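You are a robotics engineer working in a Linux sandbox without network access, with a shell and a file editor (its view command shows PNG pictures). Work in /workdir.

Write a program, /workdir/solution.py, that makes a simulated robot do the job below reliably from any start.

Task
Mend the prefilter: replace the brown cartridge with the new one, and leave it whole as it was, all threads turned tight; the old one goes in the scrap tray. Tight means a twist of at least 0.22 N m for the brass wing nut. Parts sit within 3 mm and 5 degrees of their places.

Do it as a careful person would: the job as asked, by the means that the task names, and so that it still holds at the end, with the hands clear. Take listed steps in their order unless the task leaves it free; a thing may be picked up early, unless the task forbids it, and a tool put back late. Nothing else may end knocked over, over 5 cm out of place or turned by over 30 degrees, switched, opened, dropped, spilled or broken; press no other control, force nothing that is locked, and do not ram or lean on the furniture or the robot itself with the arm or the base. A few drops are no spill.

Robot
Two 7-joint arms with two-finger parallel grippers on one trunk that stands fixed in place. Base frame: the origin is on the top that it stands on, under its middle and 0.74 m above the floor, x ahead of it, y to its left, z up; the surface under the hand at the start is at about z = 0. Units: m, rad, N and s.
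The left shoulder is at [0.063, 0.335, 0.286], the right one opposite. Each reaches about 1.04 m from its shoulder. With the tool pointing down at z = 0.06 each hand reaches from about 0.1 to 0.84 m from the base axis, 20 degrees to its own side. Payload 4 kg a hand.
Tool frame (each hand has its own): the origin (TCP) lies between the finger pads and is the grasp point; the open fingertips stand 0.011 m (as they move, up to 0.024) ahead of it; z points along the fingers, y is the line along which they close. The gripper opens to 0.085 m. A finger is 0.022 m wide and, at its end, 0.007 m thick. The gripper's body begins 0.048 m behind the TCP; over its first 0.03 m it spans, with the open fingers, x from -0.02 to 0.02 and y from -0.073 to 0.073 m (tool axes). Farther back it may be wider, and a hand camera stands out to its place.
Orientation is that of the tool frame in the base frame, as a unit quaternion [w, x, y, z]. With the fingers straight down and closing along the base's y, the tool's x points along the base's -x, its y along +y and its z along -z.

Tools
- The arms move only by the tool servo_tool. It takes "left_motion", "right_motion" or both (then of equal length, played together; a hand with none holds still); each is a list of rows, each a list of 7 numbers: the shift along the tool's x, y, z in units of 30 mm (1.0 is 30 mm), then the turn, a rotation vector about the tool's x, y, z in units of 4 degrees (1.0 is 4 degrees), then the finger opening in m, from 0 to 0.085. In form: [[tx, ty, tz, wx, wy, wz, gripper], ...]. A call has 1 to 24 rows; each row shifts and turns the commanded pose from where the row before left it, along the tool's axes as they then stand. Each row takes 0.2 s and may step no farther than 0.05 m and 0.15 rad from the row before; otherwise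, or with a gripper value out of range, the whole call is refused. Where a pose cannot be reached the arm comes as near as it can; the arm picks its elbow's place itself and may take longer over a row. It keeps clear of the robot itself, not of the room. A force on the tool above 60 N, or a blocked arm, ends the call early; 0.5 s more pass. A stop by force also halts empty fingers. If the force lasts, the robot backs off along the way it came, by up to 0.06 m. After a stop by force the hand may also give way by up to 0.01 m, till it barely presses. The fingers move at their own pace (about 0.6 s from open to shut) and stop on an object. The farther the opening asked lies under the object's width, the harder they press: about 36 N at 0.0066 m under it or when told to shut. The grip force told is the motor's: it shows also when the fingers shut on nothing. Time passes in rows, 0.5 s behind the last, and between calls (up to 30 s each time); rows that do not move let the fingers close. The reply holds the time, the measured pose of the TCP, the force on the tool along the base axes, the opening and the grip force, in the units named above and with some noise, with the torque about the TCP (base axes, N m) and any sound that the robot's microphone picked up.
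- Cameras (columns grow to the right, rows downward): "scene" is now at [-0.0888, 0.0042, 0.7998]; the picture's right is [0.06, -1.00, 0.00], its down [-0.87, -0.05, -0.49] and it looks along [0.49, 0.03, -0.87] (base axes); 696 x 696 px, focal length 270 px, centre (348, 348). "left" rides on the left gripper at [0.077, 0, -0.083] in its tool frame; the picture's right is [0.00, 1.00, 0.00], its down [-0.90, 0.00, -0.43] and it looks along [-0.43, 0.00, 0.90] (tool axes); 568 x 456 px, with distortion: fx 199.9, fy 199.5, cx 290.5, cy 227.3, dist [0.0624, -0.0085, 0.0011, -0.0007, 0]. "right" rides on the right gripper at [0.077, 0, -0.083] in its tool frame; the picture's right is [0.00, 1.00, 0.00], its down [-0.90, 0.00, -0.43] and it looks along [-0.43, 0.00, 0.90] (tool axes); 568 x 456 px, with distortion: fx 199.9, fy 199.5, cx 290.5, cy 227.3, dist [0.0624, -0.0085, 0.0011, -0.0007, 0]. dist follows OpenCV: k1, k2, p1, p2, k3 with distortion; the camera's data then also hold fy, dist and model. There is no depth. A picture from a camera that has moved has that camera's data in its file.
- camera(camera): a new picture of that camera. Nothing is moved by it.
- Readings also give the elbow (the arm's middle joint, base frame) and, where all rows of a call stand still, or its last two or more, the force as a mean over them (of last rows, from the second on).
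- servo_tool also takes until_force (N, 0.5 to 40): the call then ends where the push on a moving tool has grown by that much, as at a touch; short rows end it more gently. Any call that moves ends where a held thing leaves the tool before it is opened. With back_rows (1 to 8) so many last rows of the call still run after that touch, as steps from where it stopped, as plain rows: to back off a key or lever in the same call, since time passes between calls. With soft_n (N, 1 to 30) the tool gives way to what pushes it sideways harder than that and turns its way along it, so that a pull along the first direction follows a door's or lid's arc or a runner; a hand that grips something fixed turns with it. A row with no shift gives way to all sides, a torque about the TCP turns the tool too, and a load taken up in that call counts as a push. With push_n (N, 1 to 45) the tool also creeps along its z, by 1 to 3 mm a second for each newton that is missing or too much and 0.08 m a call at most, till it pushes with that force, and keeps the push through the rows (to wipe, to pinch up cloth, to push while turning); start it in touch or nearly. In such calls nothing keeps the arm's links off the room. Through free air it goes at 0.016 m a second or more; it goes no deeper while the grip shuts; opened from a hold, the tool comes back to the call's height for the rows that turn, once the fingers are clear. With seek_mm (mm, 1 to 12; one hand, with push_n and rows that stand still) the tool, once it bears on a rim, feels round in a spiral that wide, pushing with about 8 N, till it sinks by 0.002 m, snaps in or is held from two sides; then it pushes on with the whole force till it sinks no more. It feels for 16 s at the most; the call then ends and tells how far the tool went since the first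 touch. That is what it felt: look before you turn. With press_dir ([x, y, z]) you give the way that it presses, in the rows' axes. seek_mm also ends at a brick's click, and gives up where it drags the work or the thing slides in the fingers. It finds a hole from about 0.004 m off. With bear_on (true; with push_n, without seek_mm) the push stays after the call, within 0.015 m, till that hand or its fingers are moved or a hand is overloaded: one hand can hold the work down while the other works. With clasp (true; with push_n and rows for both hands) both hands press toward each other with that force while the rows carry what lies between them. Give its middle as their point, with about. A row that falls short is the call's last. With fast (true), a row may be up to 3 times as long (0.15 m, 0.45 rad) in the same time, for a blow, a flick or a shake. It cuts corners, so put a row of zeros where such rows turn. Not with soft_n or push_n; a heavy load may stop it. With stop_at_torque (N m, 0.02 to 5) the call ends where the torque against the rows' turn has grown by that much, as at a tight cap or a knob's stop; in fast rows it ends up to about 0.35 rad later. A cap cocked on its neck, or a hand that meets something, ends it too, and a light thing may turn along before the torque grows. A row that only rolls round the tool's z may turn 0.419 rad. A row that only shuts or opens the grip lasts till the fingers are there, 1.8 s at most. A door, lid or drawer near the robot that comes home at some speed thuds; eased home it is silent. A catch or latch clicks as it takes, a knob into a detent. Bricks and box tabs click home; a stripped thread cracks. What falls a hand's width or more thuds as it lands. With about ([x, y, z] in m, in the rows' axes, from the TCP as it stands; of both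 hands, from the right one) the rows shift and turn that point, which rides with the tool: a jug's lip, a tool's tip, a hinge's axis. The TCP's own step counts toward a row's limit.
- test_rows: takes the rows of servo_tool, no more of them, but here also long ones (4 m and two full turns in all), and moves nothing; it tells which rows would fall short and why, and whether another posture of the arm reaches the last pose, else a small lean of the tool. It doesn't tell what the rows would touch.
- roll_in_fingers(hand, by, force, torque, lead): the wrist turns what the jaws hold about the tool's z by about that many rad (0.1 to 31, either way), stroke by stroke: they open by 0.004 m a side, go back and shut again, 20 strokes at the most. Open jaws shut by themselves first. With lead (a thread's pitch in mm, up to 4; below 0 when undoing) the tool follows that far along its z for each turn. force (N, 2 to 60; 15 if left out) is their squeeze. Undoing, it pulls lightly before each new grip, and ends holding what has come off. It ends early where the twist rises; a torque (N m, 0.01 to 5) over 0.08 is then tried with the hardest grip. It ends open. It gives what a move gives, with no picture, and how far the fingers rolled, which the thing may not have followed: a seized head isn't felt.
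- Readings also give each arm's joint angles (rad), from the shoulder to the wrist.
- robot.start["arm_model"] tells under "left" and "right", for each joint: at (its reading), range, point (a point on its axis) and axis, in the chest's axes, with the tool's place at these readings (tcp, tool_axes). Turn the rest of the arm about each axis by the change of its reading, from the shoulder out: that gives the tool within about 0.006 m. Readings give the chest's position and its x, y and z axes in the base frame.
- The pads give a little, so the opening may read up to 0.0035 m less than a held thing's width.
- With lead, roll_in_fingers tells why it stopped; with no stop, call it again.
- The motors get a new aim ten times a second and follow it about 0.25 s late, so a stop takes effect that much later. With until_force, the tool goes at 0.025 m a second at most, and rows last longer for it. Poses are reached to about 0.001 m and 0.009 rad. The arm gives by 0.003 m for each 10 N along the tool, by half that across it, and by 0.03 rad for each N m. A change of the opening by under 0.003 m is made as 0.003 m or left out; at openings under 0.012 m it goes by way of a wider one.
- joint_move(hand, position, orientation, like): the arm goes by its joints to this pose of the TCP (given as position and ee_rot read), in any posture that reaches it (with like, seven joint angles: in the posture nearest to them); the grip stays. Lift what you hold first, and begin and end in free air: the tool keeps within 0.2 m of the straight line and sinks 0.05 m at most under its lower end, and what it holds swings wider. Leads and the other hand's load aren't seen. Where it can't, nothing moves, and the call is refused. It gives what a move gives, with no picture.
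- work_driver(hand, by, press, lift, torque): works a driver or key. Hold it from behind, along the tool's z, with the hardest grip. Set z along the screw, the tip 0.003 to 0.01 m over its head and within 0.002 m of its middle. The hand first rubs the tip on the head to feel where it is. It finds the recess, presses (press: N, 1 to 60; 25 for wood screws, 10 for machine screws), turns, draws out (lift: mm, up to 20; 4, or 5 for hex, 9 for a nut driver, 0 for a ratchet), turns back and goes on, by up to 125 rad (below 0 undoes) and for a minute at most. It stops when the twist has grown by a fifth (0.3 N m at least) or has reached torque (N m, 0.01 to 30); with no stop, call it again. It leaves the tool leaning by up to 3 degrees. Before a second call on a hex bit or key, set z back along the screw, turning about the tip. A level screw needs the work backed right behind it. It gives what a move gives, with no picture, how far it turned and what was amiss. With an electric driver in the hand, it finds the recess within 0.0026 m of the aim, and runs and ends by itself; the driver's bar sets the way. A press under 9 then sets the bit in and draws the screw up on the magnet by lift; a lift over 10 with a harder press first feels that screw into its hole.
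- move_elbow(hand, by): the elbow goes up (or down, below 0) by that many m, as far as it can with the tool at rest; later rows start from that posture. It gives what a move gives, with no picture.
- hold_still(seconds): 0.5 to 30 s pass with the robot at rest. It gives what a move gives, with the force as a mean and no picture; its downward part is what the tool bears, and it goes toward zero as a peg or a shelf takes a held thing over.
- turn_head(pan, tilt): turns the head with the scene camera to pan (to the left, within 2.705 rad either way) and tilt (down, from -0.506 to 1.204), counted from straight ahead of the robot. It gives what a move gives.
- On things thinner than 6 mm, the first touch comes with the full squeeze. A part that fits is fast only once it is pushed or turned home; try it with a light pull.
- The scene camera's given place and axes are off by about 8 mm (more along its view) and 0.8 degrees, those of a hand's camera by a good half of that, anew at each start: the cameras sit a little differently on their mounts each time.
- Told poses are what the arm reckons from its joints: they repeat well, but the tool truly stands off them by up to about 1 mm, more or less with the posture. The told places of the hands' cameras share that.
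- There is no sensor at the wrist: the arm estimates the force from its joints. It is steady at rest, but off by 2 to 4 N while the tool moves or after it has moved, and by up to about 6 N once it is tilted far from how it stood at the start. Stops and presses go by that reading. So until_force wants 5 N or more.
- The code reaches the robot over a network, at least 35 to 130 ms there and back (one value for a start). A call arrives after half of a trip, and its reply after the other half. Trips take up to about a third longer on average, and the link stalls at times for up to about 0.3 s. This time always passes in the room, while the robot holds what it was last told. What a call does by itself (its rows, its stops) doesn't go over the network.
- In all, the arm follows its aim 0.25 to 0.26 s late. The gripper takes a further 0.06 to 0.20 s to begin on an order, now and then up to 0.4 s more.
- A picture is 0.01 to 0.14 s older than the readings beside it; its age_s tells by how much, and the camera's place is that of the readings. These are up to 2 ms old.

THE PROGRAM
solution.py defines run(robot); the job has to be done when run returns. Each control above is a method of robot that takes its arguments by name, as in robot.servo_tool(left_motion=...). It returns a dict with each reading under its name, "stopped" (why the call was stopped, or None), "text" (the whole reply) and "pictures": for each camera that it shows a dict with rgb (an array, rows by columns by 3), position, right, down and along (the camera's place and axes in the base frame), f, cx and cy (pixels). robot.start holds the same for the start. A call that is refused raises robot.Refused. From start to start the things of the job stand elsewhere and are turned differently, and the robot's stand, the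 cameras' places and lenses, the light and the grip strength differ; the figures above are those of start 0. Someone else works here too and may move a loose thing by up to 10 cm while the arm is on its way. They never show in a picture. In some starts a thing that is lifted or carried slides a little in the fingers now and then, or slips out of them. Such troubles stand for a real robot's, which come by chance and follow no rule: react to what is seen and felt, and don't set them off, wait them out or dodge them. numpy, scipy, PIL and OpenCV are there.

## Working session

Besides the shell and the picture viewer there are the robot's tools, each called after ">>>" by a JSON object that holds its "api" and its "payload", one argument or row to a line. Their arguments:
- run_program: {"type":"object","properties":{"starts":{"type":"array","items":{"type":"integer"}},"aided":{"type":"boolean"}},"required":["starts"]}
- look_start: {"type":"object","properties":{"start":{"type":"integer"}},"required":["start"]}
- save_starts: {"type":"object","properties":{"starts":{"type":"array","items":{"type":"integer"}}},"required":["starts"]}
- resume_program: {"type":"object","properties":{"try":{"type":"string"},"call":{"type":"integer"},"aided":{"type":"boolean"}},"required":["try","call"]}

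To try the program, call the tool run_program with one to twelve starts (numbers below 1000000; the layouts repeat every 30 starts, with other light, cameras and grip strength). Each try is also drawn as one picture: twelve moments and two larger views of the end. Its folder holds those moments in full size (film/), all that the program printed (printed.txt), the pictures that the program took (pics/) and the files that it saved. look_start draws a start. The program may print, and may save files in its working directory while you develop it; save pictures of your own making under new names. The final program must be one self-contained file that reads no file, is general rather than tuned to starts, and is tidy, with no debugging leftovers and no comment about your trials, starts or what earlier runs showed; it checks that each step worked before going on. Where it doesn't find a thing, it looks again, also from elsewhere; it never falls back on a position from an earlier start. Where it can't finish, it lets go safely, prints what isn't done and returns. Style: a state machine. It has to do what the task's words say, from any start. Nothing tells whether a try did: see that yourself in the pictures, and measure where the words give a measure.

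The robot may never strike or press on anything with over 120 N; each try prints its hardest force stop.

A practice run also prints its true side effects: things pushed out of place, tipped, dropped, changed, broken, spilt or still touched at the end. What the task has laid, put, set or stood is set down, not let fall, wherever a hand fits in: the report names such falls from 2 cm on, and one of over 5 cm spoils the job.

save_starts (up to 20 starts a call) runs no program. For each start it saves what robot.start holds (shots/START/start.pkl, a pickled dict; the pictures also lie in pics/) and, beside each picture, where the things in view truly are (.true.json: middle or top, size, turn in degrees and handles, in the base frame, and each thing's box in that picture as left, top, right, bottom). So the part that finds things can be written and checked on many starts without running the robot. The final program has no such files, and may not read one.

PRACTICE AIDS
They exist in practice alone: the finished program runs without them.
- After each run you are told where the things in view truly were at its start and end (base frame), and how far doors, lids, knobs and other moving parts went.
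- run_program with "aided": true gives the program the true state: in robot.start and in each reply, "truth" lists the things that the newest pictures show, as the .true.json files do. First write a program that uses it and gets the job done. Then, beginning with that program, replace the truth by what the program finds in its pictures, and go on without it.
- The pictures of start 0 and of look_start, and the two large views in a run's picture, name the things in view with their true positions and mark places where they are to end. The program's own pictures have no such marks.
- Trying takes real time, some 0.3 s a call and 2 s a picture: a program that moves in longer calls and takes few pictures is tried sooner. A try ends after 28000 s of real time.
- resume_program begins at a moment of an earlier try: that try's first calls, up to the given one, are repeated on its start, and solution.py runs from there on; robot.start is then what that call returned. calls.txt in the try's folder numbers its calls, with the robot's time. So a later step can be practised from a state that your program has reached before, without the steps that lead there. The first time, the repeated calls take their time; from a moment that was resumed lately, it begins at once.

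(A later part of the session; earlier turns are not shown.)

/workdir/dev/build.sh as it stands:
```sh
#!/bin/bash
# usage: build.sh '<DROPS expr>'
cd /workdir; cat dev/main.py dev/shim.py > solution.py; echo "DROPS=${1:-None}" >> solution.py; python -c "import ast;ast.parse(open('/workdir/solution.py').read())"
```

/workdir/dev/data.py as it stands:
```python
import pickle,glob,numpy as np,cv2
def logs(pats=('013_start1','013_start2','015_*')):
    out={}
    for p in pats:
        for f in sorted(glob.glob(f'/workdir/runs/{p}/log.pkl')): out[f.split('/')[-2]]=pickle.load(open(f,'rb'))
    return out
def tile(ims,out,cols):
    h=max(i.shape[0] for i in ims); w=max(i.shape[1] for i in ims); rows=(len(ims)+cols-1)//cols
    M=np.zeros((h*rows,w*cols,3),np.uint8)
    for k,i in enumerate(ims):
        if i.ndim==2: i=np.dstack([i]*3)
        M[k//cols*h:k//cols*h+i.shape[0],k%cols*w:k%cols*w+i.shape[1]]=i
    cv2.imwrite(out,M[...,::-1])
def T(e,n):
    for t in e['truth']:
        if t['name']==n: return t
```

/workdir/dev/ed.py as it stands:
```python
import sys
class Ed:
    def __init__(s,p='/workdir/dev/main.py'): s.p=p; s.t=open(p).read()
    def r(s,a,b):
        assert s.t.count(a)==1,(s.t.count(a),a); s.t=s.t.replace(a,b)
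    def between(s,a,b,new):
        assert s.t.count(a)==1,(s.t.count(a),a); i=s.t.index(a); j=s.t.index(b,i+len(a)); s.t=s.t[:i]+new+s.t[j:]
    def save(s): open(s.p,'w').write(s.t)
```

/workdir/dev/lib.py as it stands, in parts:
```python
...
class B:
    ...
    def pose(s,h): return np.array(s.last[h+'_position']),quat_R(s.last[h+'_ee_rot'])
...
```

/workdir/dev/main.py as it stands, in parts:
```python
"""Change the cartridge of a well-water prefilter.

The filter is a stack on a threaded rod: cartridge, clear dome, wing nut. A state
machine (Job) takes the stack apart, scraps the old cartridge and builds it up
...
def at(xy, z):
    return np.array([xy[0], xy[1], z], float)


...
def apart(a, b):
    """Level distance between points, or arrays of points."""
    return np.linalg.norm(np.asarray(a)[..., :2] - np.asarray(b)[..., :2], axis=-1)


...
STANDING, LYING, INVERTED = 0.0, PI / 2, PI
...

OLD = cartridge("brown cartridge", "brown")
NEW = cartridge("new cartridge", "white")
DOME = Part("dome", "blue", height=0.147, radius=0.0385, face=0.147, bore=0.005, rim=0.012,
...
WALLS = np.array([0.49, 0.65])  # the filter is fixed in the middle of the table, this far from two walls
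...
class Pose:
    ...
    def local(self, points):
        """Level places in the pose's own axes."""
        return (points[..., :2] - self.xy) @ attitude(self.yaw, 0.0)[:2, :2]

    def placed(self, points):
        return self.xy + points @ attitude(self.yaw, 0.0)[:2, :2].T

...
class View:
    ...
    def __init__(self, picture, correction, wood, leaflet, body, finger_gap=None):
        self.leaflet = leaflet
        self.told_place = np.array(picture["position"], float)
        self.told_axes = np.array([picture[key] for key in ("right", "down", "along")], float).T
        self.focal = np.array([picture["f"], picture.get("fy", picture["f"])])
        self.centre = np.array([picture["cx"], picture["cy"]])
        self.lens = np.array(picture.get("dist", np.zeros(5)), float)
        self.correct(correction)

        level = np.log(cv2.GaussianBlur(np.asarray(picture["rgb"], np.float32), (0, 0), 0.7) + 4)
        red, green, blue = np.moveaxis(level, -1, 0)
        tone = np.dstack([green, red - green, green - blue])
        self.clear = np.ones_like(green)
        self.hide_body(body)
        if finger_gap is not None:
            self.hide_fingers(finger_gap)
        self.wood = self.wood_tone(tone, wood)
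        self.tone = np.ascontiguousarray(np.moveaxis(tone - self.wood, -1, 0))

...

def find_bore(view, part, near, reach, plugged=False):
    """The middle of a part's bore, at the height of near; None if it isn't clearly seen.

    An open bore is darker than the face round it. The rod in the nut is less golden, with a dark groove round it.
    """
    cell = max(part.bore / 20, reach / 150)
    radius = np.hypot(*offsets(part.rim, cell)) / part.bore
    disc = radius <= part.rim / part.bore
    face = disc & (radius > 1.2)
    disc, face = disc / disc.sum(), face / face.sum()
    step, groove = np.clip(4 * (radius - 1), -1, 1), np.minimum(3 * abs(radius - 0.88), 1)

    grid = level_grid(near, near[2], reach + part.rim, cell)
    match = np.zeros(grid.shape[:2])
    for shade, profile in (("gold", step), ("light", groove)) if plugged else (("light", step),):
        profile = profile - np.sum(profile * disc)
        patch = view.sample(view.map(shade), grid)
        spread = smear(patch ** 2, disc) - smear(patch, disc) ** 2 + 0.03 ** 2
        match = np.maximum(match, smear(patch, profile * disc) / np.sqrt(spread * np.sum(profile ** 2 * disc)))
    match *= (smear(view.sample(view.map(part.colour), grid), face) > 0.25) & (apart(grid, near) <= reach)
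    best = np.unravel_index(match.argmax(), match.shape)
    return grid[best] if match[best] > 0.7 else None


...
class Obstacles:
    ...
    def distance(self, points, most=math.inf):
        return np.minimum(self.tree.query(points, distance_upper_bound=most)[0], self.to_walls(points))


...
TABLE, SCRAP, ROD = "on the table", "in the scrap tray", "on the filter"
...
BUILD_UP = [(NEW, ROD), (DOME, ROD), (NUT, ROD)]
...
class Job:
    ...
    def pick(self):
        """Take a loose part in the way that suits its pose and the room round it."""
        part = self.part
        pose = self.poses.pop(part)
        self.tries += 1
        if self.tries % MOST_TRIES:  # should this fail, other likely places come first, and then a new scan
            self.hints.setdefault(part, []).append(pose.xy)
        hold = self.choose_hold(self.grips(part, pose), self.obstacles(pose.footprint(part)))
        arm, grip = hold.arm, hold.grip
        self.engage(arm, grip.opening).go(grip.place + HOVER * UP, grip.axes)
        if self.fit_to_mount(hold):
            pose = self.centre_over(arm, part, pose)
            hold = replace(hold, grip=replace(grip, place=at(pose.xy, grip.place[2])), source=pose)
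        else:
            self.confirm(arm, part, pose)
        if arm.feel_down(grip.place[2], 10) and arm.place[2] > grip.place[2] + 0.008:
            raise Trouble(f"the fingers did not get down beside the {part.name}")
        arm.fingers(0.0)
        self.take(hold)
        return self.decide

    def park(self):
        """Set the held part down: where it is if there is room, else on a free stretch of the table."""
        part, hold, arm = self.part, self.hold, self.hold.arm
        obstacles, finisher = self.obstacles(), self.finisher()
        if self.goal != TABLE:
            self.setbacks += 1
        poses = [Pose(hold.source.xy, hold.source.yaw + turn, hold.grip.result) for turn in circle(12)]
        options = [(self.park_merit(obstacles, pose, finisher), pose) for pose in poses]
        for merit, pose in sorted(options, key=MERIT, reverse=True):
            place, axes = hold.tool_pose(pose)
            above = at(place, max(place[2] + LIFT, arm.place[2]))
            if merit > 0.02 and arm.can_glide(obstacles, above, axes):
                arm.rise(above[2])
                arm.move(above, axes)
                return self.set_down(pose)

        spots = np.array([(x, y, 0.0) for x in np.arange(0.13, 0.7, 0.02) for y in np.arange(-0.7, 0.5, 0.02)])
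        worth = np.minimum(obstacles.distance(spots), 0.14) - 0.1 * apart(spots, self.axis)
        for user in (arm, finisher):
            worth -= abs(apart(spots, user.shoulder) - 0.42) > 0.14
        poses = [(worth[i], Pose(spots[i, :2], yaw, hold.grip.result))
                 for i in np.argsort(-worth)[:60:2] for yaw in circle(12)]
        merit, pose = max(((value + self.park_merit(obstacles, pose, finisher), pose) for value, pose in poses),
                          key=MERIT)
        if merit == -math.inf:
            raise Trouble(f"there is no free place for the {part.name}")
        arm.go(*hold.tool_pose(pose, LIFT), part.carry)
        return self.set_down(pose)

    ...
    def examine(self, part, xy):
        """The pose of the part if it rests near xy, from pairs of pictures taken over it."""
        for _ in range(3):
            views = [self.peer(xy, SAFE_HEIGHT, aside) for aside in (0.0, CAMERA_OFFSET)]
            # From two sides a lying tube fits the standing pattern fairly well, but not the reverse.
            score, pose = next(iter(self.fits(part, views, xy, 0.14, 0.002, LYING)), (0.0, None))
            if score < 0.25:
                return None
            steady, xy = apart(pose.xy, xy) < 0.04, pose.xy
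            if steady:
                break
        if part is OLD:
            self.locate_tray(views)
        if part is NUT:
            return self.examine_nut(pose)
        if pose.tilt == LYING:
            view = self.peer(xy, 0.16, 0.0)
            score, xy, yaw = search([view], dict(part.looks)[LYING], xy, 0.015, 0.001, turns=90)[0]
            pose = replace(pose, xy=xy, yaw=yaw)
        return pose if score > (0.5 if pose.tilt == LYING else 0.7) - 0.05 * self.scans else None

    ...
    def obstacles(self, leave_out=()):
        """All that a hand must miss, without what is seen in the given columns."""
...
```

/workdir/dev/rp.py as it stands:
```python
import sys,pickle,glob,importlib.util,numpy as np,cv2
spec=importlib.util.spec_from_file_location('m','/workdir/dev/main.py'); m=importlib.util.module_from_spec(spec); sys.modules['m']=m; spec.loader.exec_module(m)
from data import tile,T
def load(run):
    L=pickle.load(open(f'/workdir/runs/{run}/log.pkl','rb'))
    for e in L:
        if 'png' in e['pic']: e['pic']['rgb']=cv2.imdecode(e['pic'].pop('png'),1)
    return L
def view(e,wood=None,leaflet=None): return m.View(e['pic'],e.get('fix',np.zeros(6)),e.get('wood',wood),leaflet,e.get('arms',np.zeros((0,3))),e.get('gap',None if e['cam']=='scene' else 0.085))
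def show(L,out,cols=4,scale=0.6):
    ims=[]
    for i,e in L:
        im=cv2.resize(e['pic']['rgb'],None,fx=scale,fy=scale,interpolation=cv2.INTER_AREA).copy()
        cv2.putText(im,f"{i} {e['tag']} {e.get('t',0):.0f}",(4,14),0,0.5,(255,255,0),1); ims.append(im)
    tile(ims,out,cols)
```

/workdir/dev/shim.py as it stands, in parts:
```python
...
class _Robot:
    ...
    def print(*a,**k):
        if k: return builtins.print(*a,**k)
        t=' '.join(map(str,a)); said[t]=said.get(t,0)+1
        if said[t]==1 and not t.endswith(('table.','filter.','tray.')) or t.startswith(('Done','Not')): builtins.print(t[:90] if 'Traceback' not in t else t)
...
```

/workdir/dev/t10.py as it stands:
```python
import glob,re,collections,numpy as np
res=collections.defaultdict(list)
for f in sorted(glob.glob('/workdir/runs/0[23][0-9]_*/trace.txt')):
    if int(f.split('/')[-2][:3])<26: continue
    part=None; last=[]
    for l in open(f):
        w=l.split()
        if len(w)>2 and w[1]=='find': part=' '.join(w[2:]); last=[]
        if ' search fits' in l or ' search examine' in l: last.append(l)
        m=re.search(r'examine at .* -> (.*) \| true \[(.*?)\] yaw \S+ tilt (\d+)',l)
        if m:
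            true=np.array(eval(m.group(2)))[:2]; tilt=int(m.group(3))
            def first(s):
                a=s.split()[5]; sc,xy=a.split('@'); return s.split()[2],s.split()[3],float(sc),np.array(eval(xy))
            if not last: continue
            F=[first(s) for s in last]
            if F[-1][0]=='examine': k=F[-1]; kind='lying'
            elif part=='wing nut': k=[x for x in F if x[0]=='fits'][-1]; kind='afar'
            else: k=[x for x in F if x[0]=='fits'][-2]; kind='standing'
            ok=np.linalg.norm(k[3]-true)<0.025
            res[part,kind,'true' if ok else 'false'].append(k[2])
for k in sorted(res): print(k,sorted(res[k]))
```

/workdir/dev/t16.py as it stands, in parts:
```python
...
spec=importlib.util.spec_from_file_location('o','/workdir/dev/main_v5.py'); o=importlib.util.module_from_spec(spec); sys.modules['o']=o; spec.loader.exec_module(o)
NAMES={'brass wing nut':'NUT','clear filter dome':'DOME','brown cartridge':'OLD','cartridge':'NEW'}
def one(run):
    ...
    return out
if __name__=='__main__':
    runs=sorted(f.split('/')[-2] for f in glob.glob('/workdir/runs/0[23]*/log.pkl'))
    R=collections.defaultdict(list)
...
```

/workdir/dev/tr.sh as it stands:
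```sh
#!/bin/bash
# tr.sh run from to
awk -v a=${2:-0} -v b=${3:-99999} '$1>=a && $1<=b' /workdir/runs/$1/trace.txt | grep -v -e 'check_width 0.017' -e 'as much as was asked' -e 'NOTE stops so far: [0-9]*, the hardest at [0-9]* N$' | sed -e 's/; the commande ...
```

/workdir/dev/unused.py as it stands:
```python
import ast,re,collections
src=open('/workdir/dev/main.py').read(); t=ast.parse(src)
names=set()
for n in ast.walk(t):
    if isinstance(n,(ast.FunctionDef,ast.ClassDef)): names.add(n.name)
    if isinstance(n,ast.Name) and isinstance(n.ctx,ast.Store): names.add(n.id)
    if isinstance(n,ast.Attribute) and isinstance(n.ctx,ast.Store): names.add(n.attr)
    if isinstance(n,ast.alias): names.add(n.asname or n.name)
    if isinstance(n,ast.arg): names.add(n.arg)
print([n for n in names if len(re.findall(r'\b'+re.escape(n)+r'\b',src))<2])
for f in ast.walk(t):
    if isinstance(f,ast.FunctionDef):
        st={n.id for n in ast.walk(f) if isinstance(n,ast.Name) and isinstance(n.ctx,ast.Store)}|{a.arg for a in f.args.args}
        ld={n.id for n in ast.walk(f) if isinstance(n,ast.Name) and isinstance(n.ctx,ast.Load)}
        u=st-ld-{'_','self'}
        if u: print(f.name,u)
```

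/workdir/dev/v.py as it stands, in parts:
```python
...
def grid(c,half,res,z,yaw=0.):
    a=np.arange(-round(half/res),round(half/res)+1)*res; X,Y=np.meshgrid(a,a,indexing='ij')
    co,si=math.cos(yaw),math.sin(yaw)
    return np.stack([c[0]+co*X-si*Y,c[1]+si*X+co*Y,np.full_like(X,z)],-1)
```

```bash
cd /workdir/dev; cat > t17.py <<'E'
from rp import *
import multiprocessing as mp, collections, inspect
src=inspect.getsource(m.find_bore).replace('return grid[best] if match[best] > 0.7 else None','return match[best]').replace('def find_bore','def bore_score'); exec(src,m.__dict__)
NAMES={'brass wing nut':'NUT','clear filter dome':'DOME','brown cartridge':'OLD','cartridge':'NEW'}
def one(run):
    L=pickle.load(open(f'/workdir/runs/{run}/log.pkl','rb')); out=[]
    if not isinstance(L,list) or not L or 'gap' not in L[0] or not L[0].get('truth'): return out
    for i,e in enumerate(L):
        if e['cam']=='scene' or not set(e['caller'])&{'centre_over','set_down','examine_nut'}: continue
        e['pic']['rgb']=cv2.imdecode(e['pic'].pop('png'),1)
        name={'wing nut':'brass wing nut','dome':'clear filter dome','brown cartridge':'brown cartridge','new cartridge':'cartridge'}.get(e['part'])
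        t=T(e,name)
        if not t or 5<t['tilt']<175: continue
        c=np.array(t['centre'])
        if m.apart(c,e['pic']['position'])>0.12: continue
        part=getattr(m,NAMES[name]); z=c[2]-part.height/2+(part.face if t['tilt']<5 else part.height)
        v=view(e); who=[w for w in e['caller'] if w in('centre_over','set_down','examine_nut')][-1]
        out.append((name,who,run,i,round(float(m.bore_score(v,part,m.at(c,z),0.015)),2)))
    return out
if __name__=='__main__':
    runs=sorted(f.split('/')[-2] for f in glob.glob('/workdir/runs/0[23]*/log.pkl'))
    R=collections.defaultdict(list)
    with mp.Pool(2) as p:
        for out in p.imap(one,runs):
            for name,who,run,i,res in out: R[name,who].append((res,run,i))
    for k in sorted(R): print(k,len(R[k]),sorted(R[k])[:6])
E
python t17.py; ./tr.sh 035_start56 0 9999 190 | grep -v -e 'search' -e check_width | head -150
```

```text
('brass wing nut', 'centre_over') 52 [(0.68, '030_start54', 158), (0.85, '035_start64', 53), (0.85, '035_start64', 87), (0.86, '027_start33', 26), (0.87, '029_start50', 58), (0.87, '029_start50', 59)]
('brass wing nut', 'examine_nut') 76 [(0.79, '026_start27', 38), (0.85, '035_start64', 52), (0.85, '035_start64', 86), (0.86, '026_start27', 34), (0.86, '029_start50', 68), (0.87, '029_start44', 24)]
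('brass wing nut', 'set_down') 32 [(0.88, '026_start27', 16), (0.89, '035_start54', 15), (0.9, '030_start54', 15), (0.92, '026_start6', 16), (0.92, '030_start53', 16), (0.93, '029_start47', 16)]
('brown cartridge', 'set_down') 31 [(0.77, '027_start31', 20), (0.77, '029_start44', 57), (0.78, '026_start25', 35), (0.78, '035_start56', 128), (0.79, '027_start32', 20), (0.79, '027_start41', 19)]
('cartridge', 'centre_over') 67 [(0.8, '035_start69', 52), (0.82, '027_start37', 24), (0.82, '027_start37', 25), (0.82, '029_start50', 22), (0.82, '030_start51', 21), (0.82, '030_start51', 22)]
('cartridge', 'set_down') 1 [(0.9, '026_start13', 68)]
('clear filter dome', 'centre_over') 56 [(0.85, '026_start25', 38), (0.85, '026_start25', 39), (0.86, '026_start27', 27), (0.86, '026_start6', 23), (0.86, '027_start40', 32), (0.86, '035_start64', 40)]
('clear filter dome', 'set_down') 30 [(0.85, '027_start40', 25), (0.87, '027_start33', 17), (0.88, '026_start13', 63), (0.89, '027_start35', 25), (0.89, '027_start38', 104), (0.9, '029_start50', 17)]
 0.0 survey new cartridge
 73.9 calibrate True [ 0.35990819 -0.09992301] [-0.3 -0.7 3.4 0.9 -0.3 -2.3] | true [0.36, -0.1, 0.204] yaw -90.0 tilt 0
 73.9 candidates [[0.212, -0.232], [0.088, -0.044], [0.136, -0.124], [0.048, -0.64], [0.056, -0.58]] | true [0.212, -0.235, 0.055] yaw -46.0 tilt 0
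 73.9 find new cartridge
 83.2 examine at [ 0.212 -0.232] -> [ 0.212 -0.236] yaw 0 tilt 0 | true [0.212, -0.235, 0.055] yaw -46.0 tilt 0
 83.2 unscrew wing nut
 205.8 park wing nut
 225.6 release at [ 0.4103 -0.4598 0.0277]
 228.1 set_down [ 0.41 -0.46] yaw 300 tilt 0 seen [ 0.4102 -0.4596] yaw 300 tilt 0 | true [0.41, -0.46, 0.012] yaw 31.0 tilt 0
 228.1 take_off dome
 228.1 choose_hold right [ 0.36 -0.1 0.196] z [-0. 0. -1.] w 0.035 o 0.065 result 0.0 merit 0.040
 246.5 NOTE stopped in row 5 (right hand): the held thing left the tool
 246.5 TROUBLE Slipped('the part slipped out of the fingers') [ 0.36 -0.1 0.36] [0.28 0.27 0.45]
 246.5 take_stock dome
 249.9 take_off dome
 249.9 choose_hold right [ 0.36 -0.1 0.196] z [-0. 0. -1.] w 0.035 o 0.065 result 0.0 merit 0.040
 260.9 TROUBLE Trouble('the fingers closed to 0.000 m, not on the dome') [ 0.362 -0.098 0.236] [0.28 0.27 0.45]
 260.9 back_off dome
 264.7 take_off dome
 264.7 choose_hold right [ 0.36 -0.1 0.196] z [-0. 0. -1.] w 0.035 o 0.065 result 0.0 merit 0.039
 279.1 park dome
 279.1 DEV DROP dome
 286.1 TROUBLE Slipped('the part slipped out of the fingers') [0.145 0.123 0.387] [0.28 0.27 0.45]
 286.1 take_stock dome
 289.6 scan dome
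 303.9 candidates [[0.244, 0.032], [0.296, -0.032], [0.38, 0.008], [0.34, -0.212]] | true [0.242, 0.036, 0.039] yaw -130.0 tilt 90
 303.9 find dome
 317.2 examine at [0.244 0.032] -> [0.244 0.033] yaw 320 tilt 90 | true [0.242, 0.036, 0.039] yaw -130.0 tilt 90
 317.2 pick dome
 317.2 choose_hold right [0.244 0.033 0.048] z [ 0. -0. -1.] w 0.075 o 0.085 result 1.6 merit 0.027
 345.0 park dome
 368.8 release at [0.1298 0.1404 0.048 ]
 371.3 set_down [0.13 0.14] yaw 300 tilt 90 seen None | true [0.242, 0.036, 0.039] yaw -130.0 tilt 90
 371.3 find dome
 387.3 examine at [0.13 0.14] -> [0.125 0.137] yaw 300 tilt 90 | true [0.124, 0.141, 0.037] yaw -150.0 tilt 90
 387.3 pick dome
 387.3 choose_hold right [0.163 0.071 0.048] z [-0.28 0.49 -0.83] w 0.035 o 0.065 result 0.0 merit 0.034
 422.7 park dome
 438.9 NOTE heard: thud | stopped in row 15 (right hand): the held thing left the tool
 438.9 TROUBLE Slipped('the part slipped out of the fingers') [ 0.565 -0.512 0.254] [0.28 0.27 0.45]
 438.9 take_stock dome
 447.9 scan dome
 462.8 candidates [[0.504, -0.604], [0.488, -0.524], [0.34, -0.212], [0.568, -0.58], [0.296, -0.036]] | true [0.591, -0.612, 0.039] yaw -167.0 tilt 90
 462.8 find dome
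 503.6 examine at [ 0.504 -0.604] -> [ 0.591 -0.615] yaw 282 tilt 90 | true [0.591, -0.612, 0.039] yaw -167.0 tilt 90
 503.6 pick dome
 503.6 choose_hold right [ 0.591 -0.615 0.048] z [ 0. -0. -1.] w 0.075 o 0.085 result 1.6 merit 0.033
 538.6 park dome
 540.6 NOTE stopped in row 5 (right hand): the held thing left the tool
 540.6 TROUBLE Slipped('the part slipped out of the fingers') [ 0.591 -0.615 0.133] [0.28 0.27 0.45]
 540.6 take_stock dome
 549.3 scan dome
 561.9 candidates [[0.528, -0.516], [0.516, -0.436], [0.62, -0.548], [0.604, -0.488], [0.296, -0.036]] | true [0.625, -0.516, 0.039] yaw -169.0 tilt 90
 561.9 find dome
 582.4 examine at [ 0.528 -0.516] -> [ 0.626 -0.52 ] yaw 280 tilt 90 | true [0.625, -0.516, 0.039] yaw -169.0 tilt 90
 582.4 pick dome
 582.4 choose_hold right [ 0.626 -0.52 0.048] z [-0. 0. -1.] w 0.075 o 0.085 result 1.6 merit 0.036
 612.4 park dome
 618.5 release at [ 0.626 -0.5202 0.0474]
 621.0 set_down [ 0.626 -0.52 ] yaw 550 tilt 90 seen None | true [0.625, -0.516, 0.039] yaw -169.0 tilt 90
 621.0 find dome
 643.8 examine at [ 0.626 -0.52 ] -> [ 0.628 -0.525] yaw 192 tilt 90 | true [0.632, -0.526, 0.037] yaw 101.0 tilt 90
 643.8 pick dome
 643.8 choose_hold right [ 0.554 -0.541 0.048] z [ 0.55 0.12 -0.83] w 0.035 o 0.065 result 0.0 merit 0.038
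 676.2 park dome
 678.0 NOTE stopped in row 5 (right hand): the held thing left the tool
 678.0 TROUBLE Slipped('the part slipped out of the fingers') [ 0.555 -0.541 0.134] [0.28 0.27 0.45]
 678.0 take_stock dome
 688.0 scan dome
 700.9 candidates [[0.472, -0.656], [0.34, -0.212], [0.384, 0.012], [0.296, -0.036], [0.312, -0.136]] | true [0.639, -0.749, 0.029] yaw 90.0 tilt 90
 700.9 find dome
 726.8 examine at [ 0.472 -0.656] -> None | true [0.639, -0.749, 0.029] yaw 90.0 tilt 90
 726.8 find dome
 740.8 examine at [ 0.34 -0.212] -> None | true [0.639, -0.749, 0.029] yaw 90.0 tilt 90
 740.8 find dome
 752.1 examine at [0.384 0.012] -> None | true [0.639, -0.749, 0.029] yaw 90.0 tilt 90
 752.1 scan dome
 885.7 candidates [[0.144, -0.06], [0.476, -0.664], [0.296, -0.032]] | true [0.639, -0.749, 0.029] yaw 90.0 tilt 90
 885.7 find dome
 896.9 examine at [ 0.144 -0.06 ] -> None | true [0.639, -0.749, 0.029] yaw 90.0 tilt 90
 896.9 find dome
 905.7 examine at [ 0.476 -0.664] -> None | true [0.639, -0.749, 0.029] yaw 90.0 tilt 90
 905.7 find dome
 921.9 examine at [ 0.296 -0.032] -> None | true [0.639, -0.749, 0.029] yaw 90.0 tilt 90
 921.9 scan dome
1052.7 candidates [[0.148, -0.06], [0.476, -0.664], [0.296, -0.032]] | true [0.639, -0.749, 0.029] yaw 90.0 tilt 90
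1052.7 find dome
1063.8 examine at [ 0.148 -0.06 ] -> [ 0.3 -0.094] yaw 0 tilt 0 | true [0.639, -0.749, 0.029] yaw 90.0 tilt 90
1063.8 take_off brown cartridge
1063.8 tray_spot left 0.040 [0.34 0.185] yaw 180 tilt 0 tray [0.34 0.185] yaw 0 tilt 0
1063.8 choose_hold left [ 0.36 -0.1 0.164] z [-0. 0. -1.] w 0.052 o 0.082 result 0.0 merit 0.040
1087.1 tray_spot left 0.040 [0.34 0.185] yaw 30 tilt 0 tray [0.34 0.185] yaw 0 tilt 0
1087.1 scrap brown cartridge
1087.1 tray_spot left 0.040 [0.34 0.185] yaw 30 tilt 0 tray [0.34 0.185] yaw 0 tilt 0
1103.1 release at [0.3403 0.185 0.1156]
1105.4 set_down [0.34 0.185] yaw 30 tilt 0 seen [0.344 0.185] yaw 30 tilt 0 | true [0.34, 0.185, 0.059] yaw -59.0 tilt 0
1105.4 pick new cartridge
1105.4 choose_hold right [ 0.212 -0.236 0.111] z [-0. -0.3 -0.96] w 0.052 o 0.082 result 0.0 merit 0.039
1129.7 park new cartridge
1150.9 release at [ 0.2495 -0.54 0.1112]
1153.2 set_down [ 0.25 -0.54] yaw 240 tilt 0 seen None | true [0.212, -0.235, 0.055] yaw -46.0 tilt 0
1153.2 find new cartridge
1160.8 examine at [ 0.25 -0.54] -> [ 0.25 -0.542] yaw 0 tilt 0 | true [0.25, -0.541, 0.055] yaw -166.0 tilt 0
1160.8 pick new cartridge
1160.8 choose_hold right [ 0.25 -0.542 0.111] z [-0. 0. -1.] w 0.052 o 0.082 result 0.0 merit 0.040
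1172.3 centre_over [ 0.2505 -0.542 ] yaw 0 tilt 0 | true [0.25, -0.541, 0.055] yaw -166.0 tilt 0
1178.4 mount new cartridge
1197.3 release at [ 0.3598 -0.0994 0.1647]
1197.3 pick dome
1197.3 choose_hold right [ 0.3 -0.094 0.151] z [-0. 0. -1.] w 0.035 o 0.065 result 0.0 merit 0.024
1209.4 TROUBLE Trouble('the dome is not where it was') [ 0.3 -0.094 0.195] [0.28 0.27 0.45]
1209.4 back_off dome
1212.6 find dome
1237.5 examine at [ 0.476 -0.664] -> None | true [0.639, -0.749, 0.029] yaw 90.0 tilt 90
1237.5 find dome
1251.7 examine at [ 0.296 -0.032] -> None | true [0.639, -0.749, 0.029] yaw 90.0 tilt 90
1251.7 find dome
1255.4 examine at [ 0.3 -0.094] -> None | true [0.639, -0.749, 0.029] yaw 90.0 tilt 90
1255.4 scan dome
1270.0 candidates [[0.472, -0.656], [0.38, 0.008], [0.34, -0.212], [0.312, -0.136], [0.296, -0.036]] | true [0.639, -0.749, 0.029] yaw 90.0 tilt 90
1270.0 find dome
1294.2 examine at [ 0.472 -0.656] -> None | true [0.639, -0.749, 0.029] yaw 90.0 tilt 90
1294.2 find dome
1310.3 examine at [0.38 0.008] -> None | true [0.639, -0.749, 0.029] yaw 90.0 tilt 90
1310.3 find dome
1321.5 examine at [ 0.34 -0.212] -> None | true [0.639, -0.749, 0.029] yaw 90.0 tilt 90
1321.5 scan dome
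1454.8 candidates [[0.476, -0.664], [0.144, -0.06], [0.296, -0.032]] | true [0.639, -0.749, 0.029] yaw 90.0 tilt 90
1454.8 find dome
1480.3 examine at [ 0.476 -0.664] -> None | true [0.639, -0.749, 0.029] yaw 90.0 tilt 90
1480.3 find dome
1496.0 examine at [ 0.144 -0.06 ] -> None | true [0.639, -0.749, 0.029] yaw 90.0 tilt 90
1496.0 find dome
1508.0 examine at [ 0.296 -0.032] -> None | true [0.639, -0.749, 0.029] yaw 90.0 tilt 90
1508.0 scan dome
1640.8 candidates [[0.144, -0.056], [0.476, -0.664], [0.296, -0.032]] | true [0.639, -0.749, 0.029] yaw 90.0 tilt 90
1640.8 find dome
1654.2 examine at [ 0.144 -0.056] -> None | true [0.639, -0.749, 0.029] yaw 90.0 tilt 90
1654.2 find dome
1678.7 examine at [ 0.476 -0.664] -> None | true [0.639, -0.749, 0.029] yaw 90.0 tilt 90
1678.7 find dome
1693.0 examine at [ 0.296 -0.032] -> None | true [0.639, -0.749, 0.029] yaw 90.0 tilt 90
1693.0 scan dome
1826.4 candidates [[0.144, -0.056], [0.476, -0.664], [0.296, -0.032]] | true [0.639, -0.749, 0.029] yaw 90.0 tilt 90
1826.4 find dome
1840.2 examine at [ 0.144 -0.056] -> [ 0.312 -0.082] yaw 0 tilt 0 | true [0.639, -0.749, 0.029] yaw 90.0 tilt 90
1840.2 pick dome
1840.2 choose_hold right [ 0.312 -0.082 0.151] z [ 0. -0. -1.] w 0.035 o 0.065 result 0.0 merit 0.023
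1852.6 TROUBLE Trouble('the dome is not where it was') [ 0.312 -0.082 0.195] [0.28 0.27 0.45]
1852.6 back_off dome
```

```bash
cd /workdir/dev; python t10.py; grep -c . ../runs/035_*/trace.txt; grep -h "Slipped" ../runs/02[5-9]_*/trace.txt | wc -l; for f in ../runs/02[5-9]_*/trace.txt; do echo -n "$(basename $(dirname $f)): "; grep -B3 "Slipped" $f | grep -E "^ *[0-9.]+ (park|mount|scrap|pick|take_off|unscrew)|DEV|Slipped" | sed -e "s/TROUBLE Slipped('the part slipped out of the fingers')//" -e 's/  */ /g' -e 's/\] \[.*/]/' | tr '\n' ' '; echo; done
```

```text
('brown cartridge', 'lying', 'true') [0.32, 0.34, 0.34, 0.35, 0.35, 0.47, 0.48, 0.48, 0.49, 0.49, 0.49, 0.5, 0.52, 0.52, 0.7, 0.81, 0.83, 0.84, 0.84, 0.85, 0.9, 0.91, 0.95, 0.96, 1.0, 1.0, 1.0, 1.0, 1.0]
('brown cartridge', 'standing', 'false') [0.21, 0.22, 0.24, 0.38, 0.38, 0.38, 0.39, 0.39, 0.39, 0.4, 0.41, 0.42, 0.43, 0.43, 0.44, 0.45, 0.49]
('brown cartridge', 'standing', 'true') [0.94, 0.95, 0.95, 0.96, 0.96, 0.96, 0.96, 0.97, 0.97, 0.97, 0.97, 0.98, 0.98, 0.98, 0.98, 0.99, 0.99, 0.99, 0.99, 0.99, 0.99, 0.99, 0.99, 0.99, 0.99, 1.0, 1.0]
('dome', 'lying', 'true') [0.47, 0.47, 0.48, 0.49, 0.5, 0.57, 0.6, 0.6, 0.6, 0.63, 0.64, 0.65, 0.67, 0.67, 0.69, 0.69, 0.7, 0.7, 0.72, 0.72, 0.73, 0.74, 0.74, 0.74, 0.74, 0.75, 0.76, 0.77, 0.77, 0.78, 0.78, 0.78, 0.79, 0.79, 0.79, 0.8, 0.81, 0.81, 0.81, 0.81, 0.85, 0.87]
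('dome', 'standing', 'false') [0.0, 0.0, 0.0, 0.0, 0.0, 0.0, 0.0, 0.0, 0.36, 0.36, 0.36, 0.37, 0.37, 0.37, 0.37, 0.37, 0.38, 0.38, 0.38, 0.38, 0.42, 0.42, 0.43, 0.43, 0.44, 0.46, 0.49, 0.5, 0.51, 0.51, 0.51, 0.51, 0.52, 0.53, 0.53, 0.54, 0.57, 0.57, 0.58, 0.58, 0.58]
('dome', 'standing', 'true') [0.81, 0.81, 0.84, 0.86, 0.93, 0.93, 0.95, 0.95, 0.95, 0.97, 0.99, 0.99, 0.99, 0.99, 0.99, 1.0, 1.0, 1.0]
('new cartridge', 'lying', 'false') [0.31, 0.5, 0.52, 0.55]
('new cartridge', 'lying', 'true') [0.74, 0.8, 0.81, 0.84, 0.85, 0.85, 0.85, 0.87, 0.89, 0.99, 1.0, 1.0]
('new cartridge', 'standing', 'false') [0.18, 0.21, 0.22, 0.22, 0.23, 0.23, 0.23, 0.24]
('new cartridge', 'standing', 'true') [0.77, 0.79, 0.8, 0.81, 0.82, 0.82, 0.83, 0.83, 0.83, 0.83, 0.84, 0.84, 0.85, 0.85, 0.86, 0.86, 0.86, 0.87, 0.87, 0.87, 0.88, 0.88, 0.88, 0.88, 0.88, 0.88, 0.88, 0.89, 0.89, 0.89, 0.9, 0.91, 0.92, 0.92, 0.92, 0.92, 0.92, 0.93, 0.93, 0.93, 0.94, 0.96, 0.96, 0.96, 0.96, 0.96, 0.97, 0.97, 0.98, 0.98, 0.99, 1.0]
('wing nut', 'afar', 'false') [0.11, 0.18, 0.23, 0.29, 0.3, 0.3, 0.32, 0.36]
('wing nut', 'afar', 'true') [0.21, 0.22, 0.24, 0.26, 0.3, 0.33, 0.33, 0.44, 0.78, 0.8, 0.81, 0.83, 0.83, 0.83, 0.84, 0.84, 0.84, 0.86, 0.86, 0.86, 0.86, 0.87, 0.87, 0.87, 0.87, 0.87, 0.87, 0.87, 0.89, 0.9, 0.9, 0.9, 0.9, 0.91, 0.91, 0.91, 0.91, 0.92, 0.92, 0.92, 0.93, 0.93, 0.98, 0.98, 0.98, 0.98, 0.99, 0.99, 0.99, 0.99, 0.99, 0.99, 0.99]
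../runs/035_start54/trace.txt:184
../runs/035_start56/trace.txt:355
../runs/035_start58/trace.txt:181
../runs/035_start59/trace.txt:107
../runs/035_start61/trace.txt:167
../runs/035_start64/trace.txt:304
../runs/035_start66/trace.txt:164
../runs/035_start69/trace.txt:164
38
025_start2:  291.4 scrap brown cartridge  291.4 DEV DROP brown cartridge  295.6 [ 0.3 -0.47 0.45] 
025_start25:  348.1 scrap brown cartridge  351.7 DEV DROP brown cartridge  362.1 [0.153 0.029 0.335] 
025_start26:  207.1 park wing nut  207.1 DEV DROP wing nut  212.2 [ 0.247 -0.003 0.321]  628.8 mount dome  631.4 [ 0.36 -0.35 0.268] 
025_start27:  317.9 scrap brown cartridge  317.9 DEV DROP brown cartridge  323.3 [ 0.299 -0.47 0.45 ] 
025_start28:  287.9 scrap brown cartridge  287.9 DEV DROP brown cartridge  293.1 [ 0.3 -0.47 0.45] 
025_start29:  240.6 park dome  240.6 DEV DROP dome  246.4 [ 0.36 -0.316 0.375] 
025_start3:  206.1 park wing nut  208.2 [0.172 0.093 0.32 ]  340.8 park wing nut  341.3 [0.137 0.095 0.051] 
025_start4:  336.6 mount new cartridge  340.0 DEV DROP new cartridge  344.7 [ 0.227 -0.231 0.336] 
026_start13:  209.7 [ 0.31 -0.149 0.322]  589.4 [ 0.43 -0.463 0.1 ]  692.9 park wing nut  706.7 [ 0.468 -0.437 0.111]  952.2 mount dome  954.8 [ 0.336 -0.399 0.267] 
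026_start25: 
026_start27: 
026_start4: 
026_start6: 
026_start9:  288.2 [ 0.3 -0.47 0.45]  548.4 park dome  550.9 [ 0.404 -0.602 0.388]  611.3 park dome  612.4 [ 0.324 -0.662 0.075]  768.8 mount dome  771.5 [ 0.335 -0.678 0.282]  940.9 mount dome  944.1 [ 0.333 -0.576 0.375] 
027_start31: 
027_start32: 
027_start33: 
027_start35:  204.9 park wing nut  207.9 [ 0.513 -0.122 0.305]  464.5 mount wing nut  469.8 [ 0.432 -0.042 0.321]  549.8 mount wing nut  550.4 [ 0.445 -0.05 0.052] 
027_start37: 
027_start38:  209.7 park wing nut  212.7 [ 0.437 -0.244 0.315]  356.3 park wing nut  360.6 [ 0.439 -0.363 0.32 ] 1308.0 park wing nut 1314.4 [ 0.347 -0.414 0.32 ] 1569.1 mount new cartridge 1569.7 [ 0.31 -0.48 0.138] 
027_start40:  200.7 park wing nut  212.1 [ 0.49 -0.36 0.164]  325.0 [ 0.3 -0.47 0.45] 
027_start41: 
029_start42: 
029_start44:  207.4 park wing nut  210.5 [ 0.467 -0.25 0.32 ]  282.0 park dome  285.3 [ 0.547 -0.084 0.391]  420.2 park dome  424.5 [ 0.574 -0.137 0.174] 
029_start45: 
029_start46:  343.9 park new cartridge  357.6 [ 0.25 -0.54 0.224] 
029_start47:  252.3 park dome  259.5 [ 0.57 -0.1 0.312]  325.3 park dome  335.6 [ 0.57 -0.1 0.349] 
029_start48:  205.7 [ 0.36 -0.101 0.322] 
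029_start49: 
029_start50:  318.2 mount new cartridge  319.5 [ 0.243 -0.114 0.149]  389.8 park new cartridge  404.7 [ 0.456 -0.075 0.243]  777.2 mount wing nut  782.9 [ 0.354 -0.1 0.32 ] 
```

```bash
cd /workdir/dev; cat > t18.py <<'E'
from rp import *
L=load('035_start56')
S=[(i,e) for i,e in enumerate(L) if 688<e['t']<730 or (760<e['t']<886 and m.apart(e['pic']['position'],np.array([0.64,-0.75]))<0.5 and e['cam']!='scene')]
print([(i,e['cam'],round(e['t'])) for i,e in S])
show(S[:9],'m1.png',3,0.75)
E
python t18.py
```

```text
[(58, 'scene', 697), (59, 'left', 697), (60, 'right', 697), (61, 'right', 701), (62, 'right', 707), (63, 'right', 714), (64, 'right', 724), (65, 'right', 727), (80, 'right', 762), (82, 'right', 776), (87, 'right', 828), (88, 'right', 838)]
```

View /workdir/dev/m1.png

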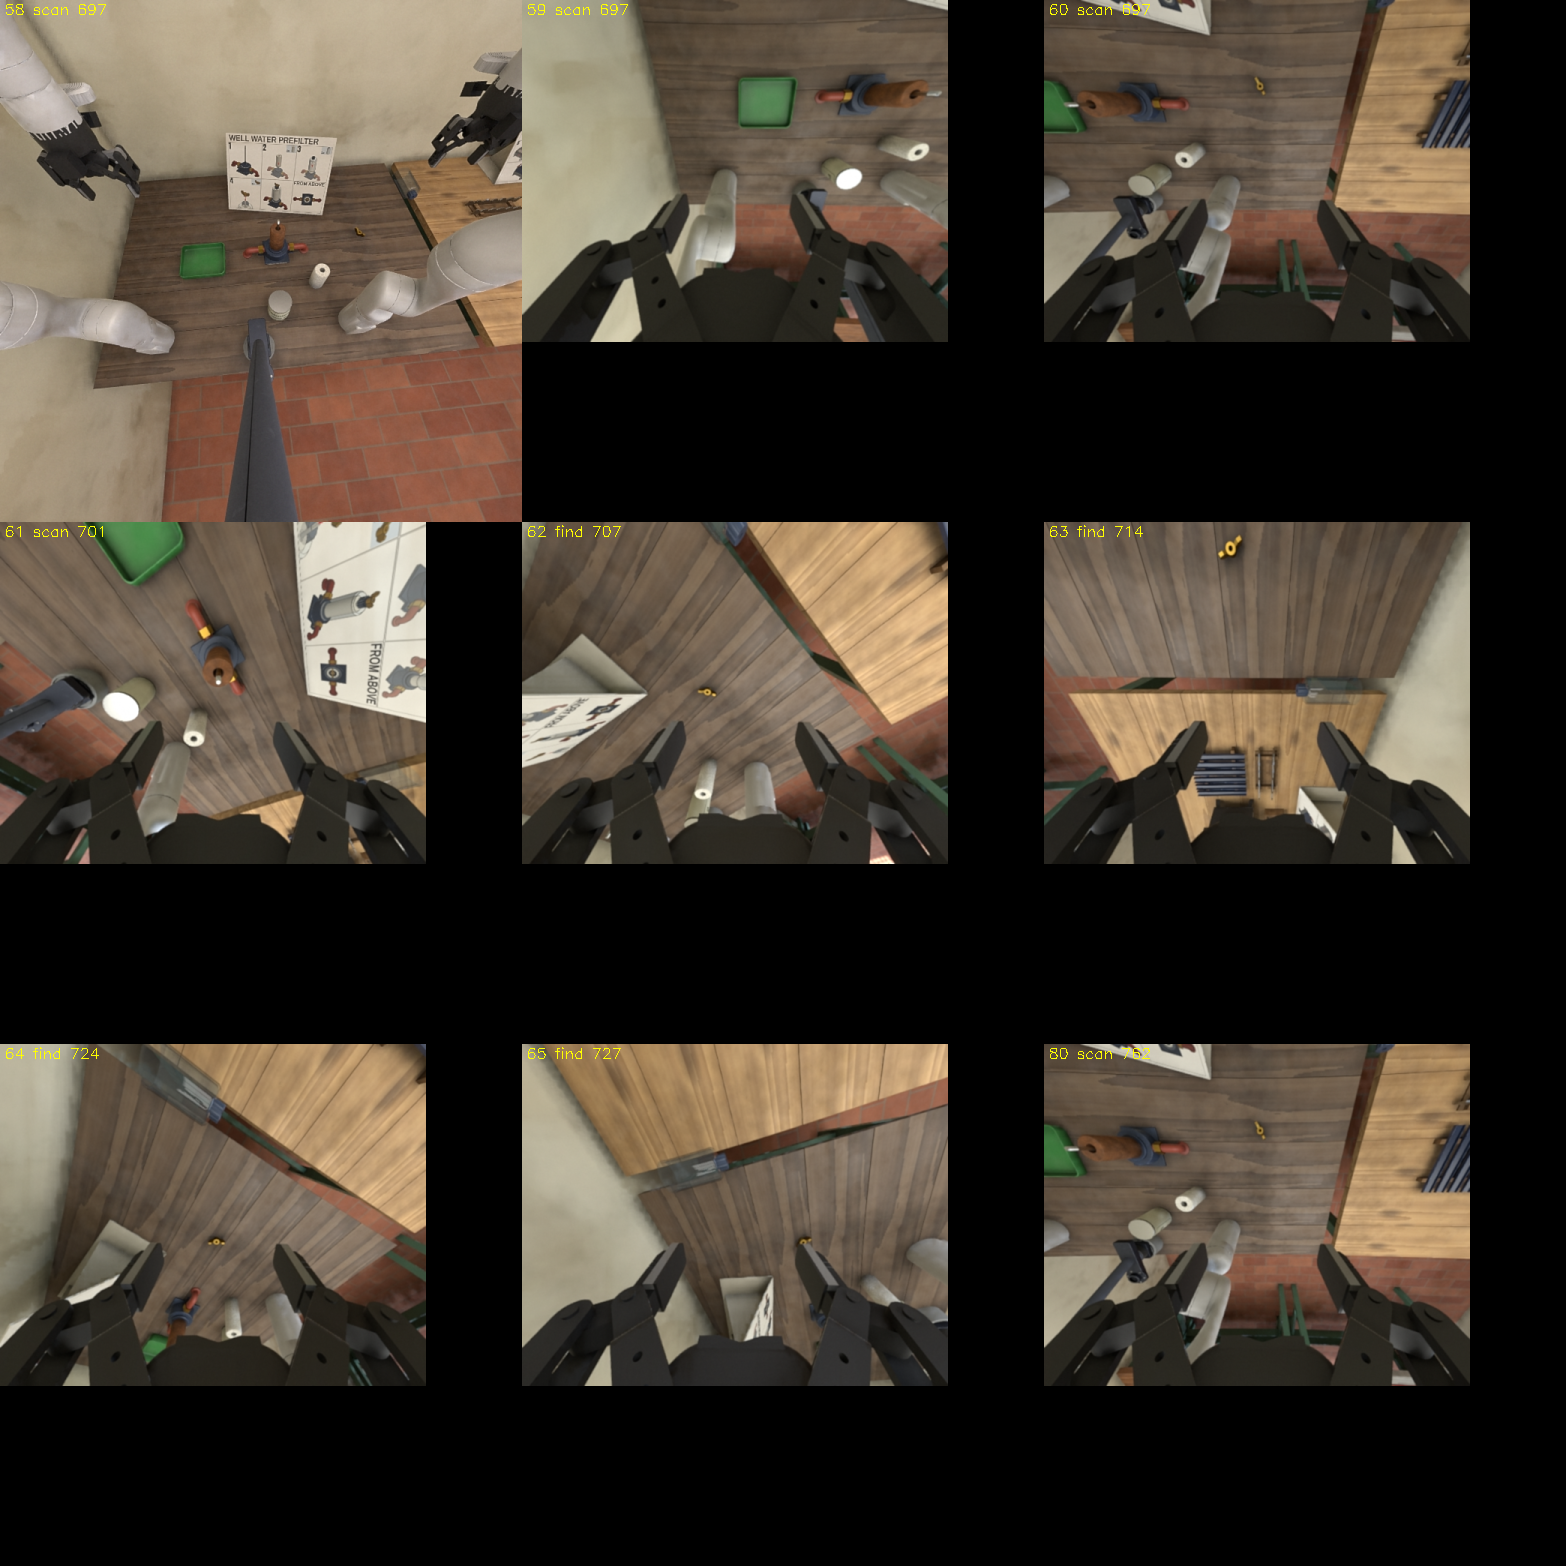

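```bash
cd /workdir/dev; cat > x.py <<'E'
from ed import Ed
e=Ed()
e.r('''        return pose if score > (0.5 if pose.tilt == LYING else 0.7) - 0.05 * self.scans else None
''','''        enough = 0.5 - 0.05 * self.scans if pose.tilt == LYING else 0.7 - 0.025 * self.scans
        return pose if score > enough else None
''')
e.r('''        worth = np.minimum(obstacles.distance(spots), 0.14) - 0.1 * apart(spots, self.axis)
''','''        to_edge = np.min(WALLS - abs(self.corner.local(spots)), axis=1)
        worth = np.minimum(obstacles.distance(spots), np.minimum(to_edge / 2, 0.14)) - 0.1 * apart(spots, self.axis)
''')
e.r('''        self.undone = []
''','''        self.placed = {}        # where each part has been made sure to be
''')
e.between('''        for part, goal in dict.fromkeys(self.undone):''','''    @property
    def part(self):''','''        undone = [(part, goal) for part, goal in [(OLD, SCRAP), *BUILD_UP] if self.placed.get(part) != goal]
        for part, goal in undone:
            print(f"Not done: fixing the {part.name} {goal}." if goal == ROD else f"Not done: scrapping the {part.name}.")
        if not undone:
            print("Done: the new cartridge is in, the nut is tight, the old cartridge is in the tray.")

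''')
e.r('''        print(f"The {part.name} is {goal}.")
''','''        print(f"The {part.name} is {goal}.")
        self.placed[part] = goal
''')
e.r('''            self.undone.append((OLD, SCRAP))
''','')
e.r('''        self.undone += self.steps
''','')
e.r('''        """Have the part looked at again before it is counted on."""
''','''        """Have the part looked at again before it is counted on."""
        self.placed.pop(part, None)
''')
e.r('''        self.fallen.discard(part)
''','''        self.fallen.discard(part)
        self.placed.pop(part, None)
''')
e.r('''print(f"Not done: fixing the {part.name} {goal}." if goal == ROD else f"Not done: scrapping the {part.name}.")''','''print(f"Not done: getting the {part.name} safely {goal}.")''')
e.save()
E
python x.py; python unused.py; awk 'length>120' main.py; ./build.sh None
```

```text
[]
search {'score'}
```

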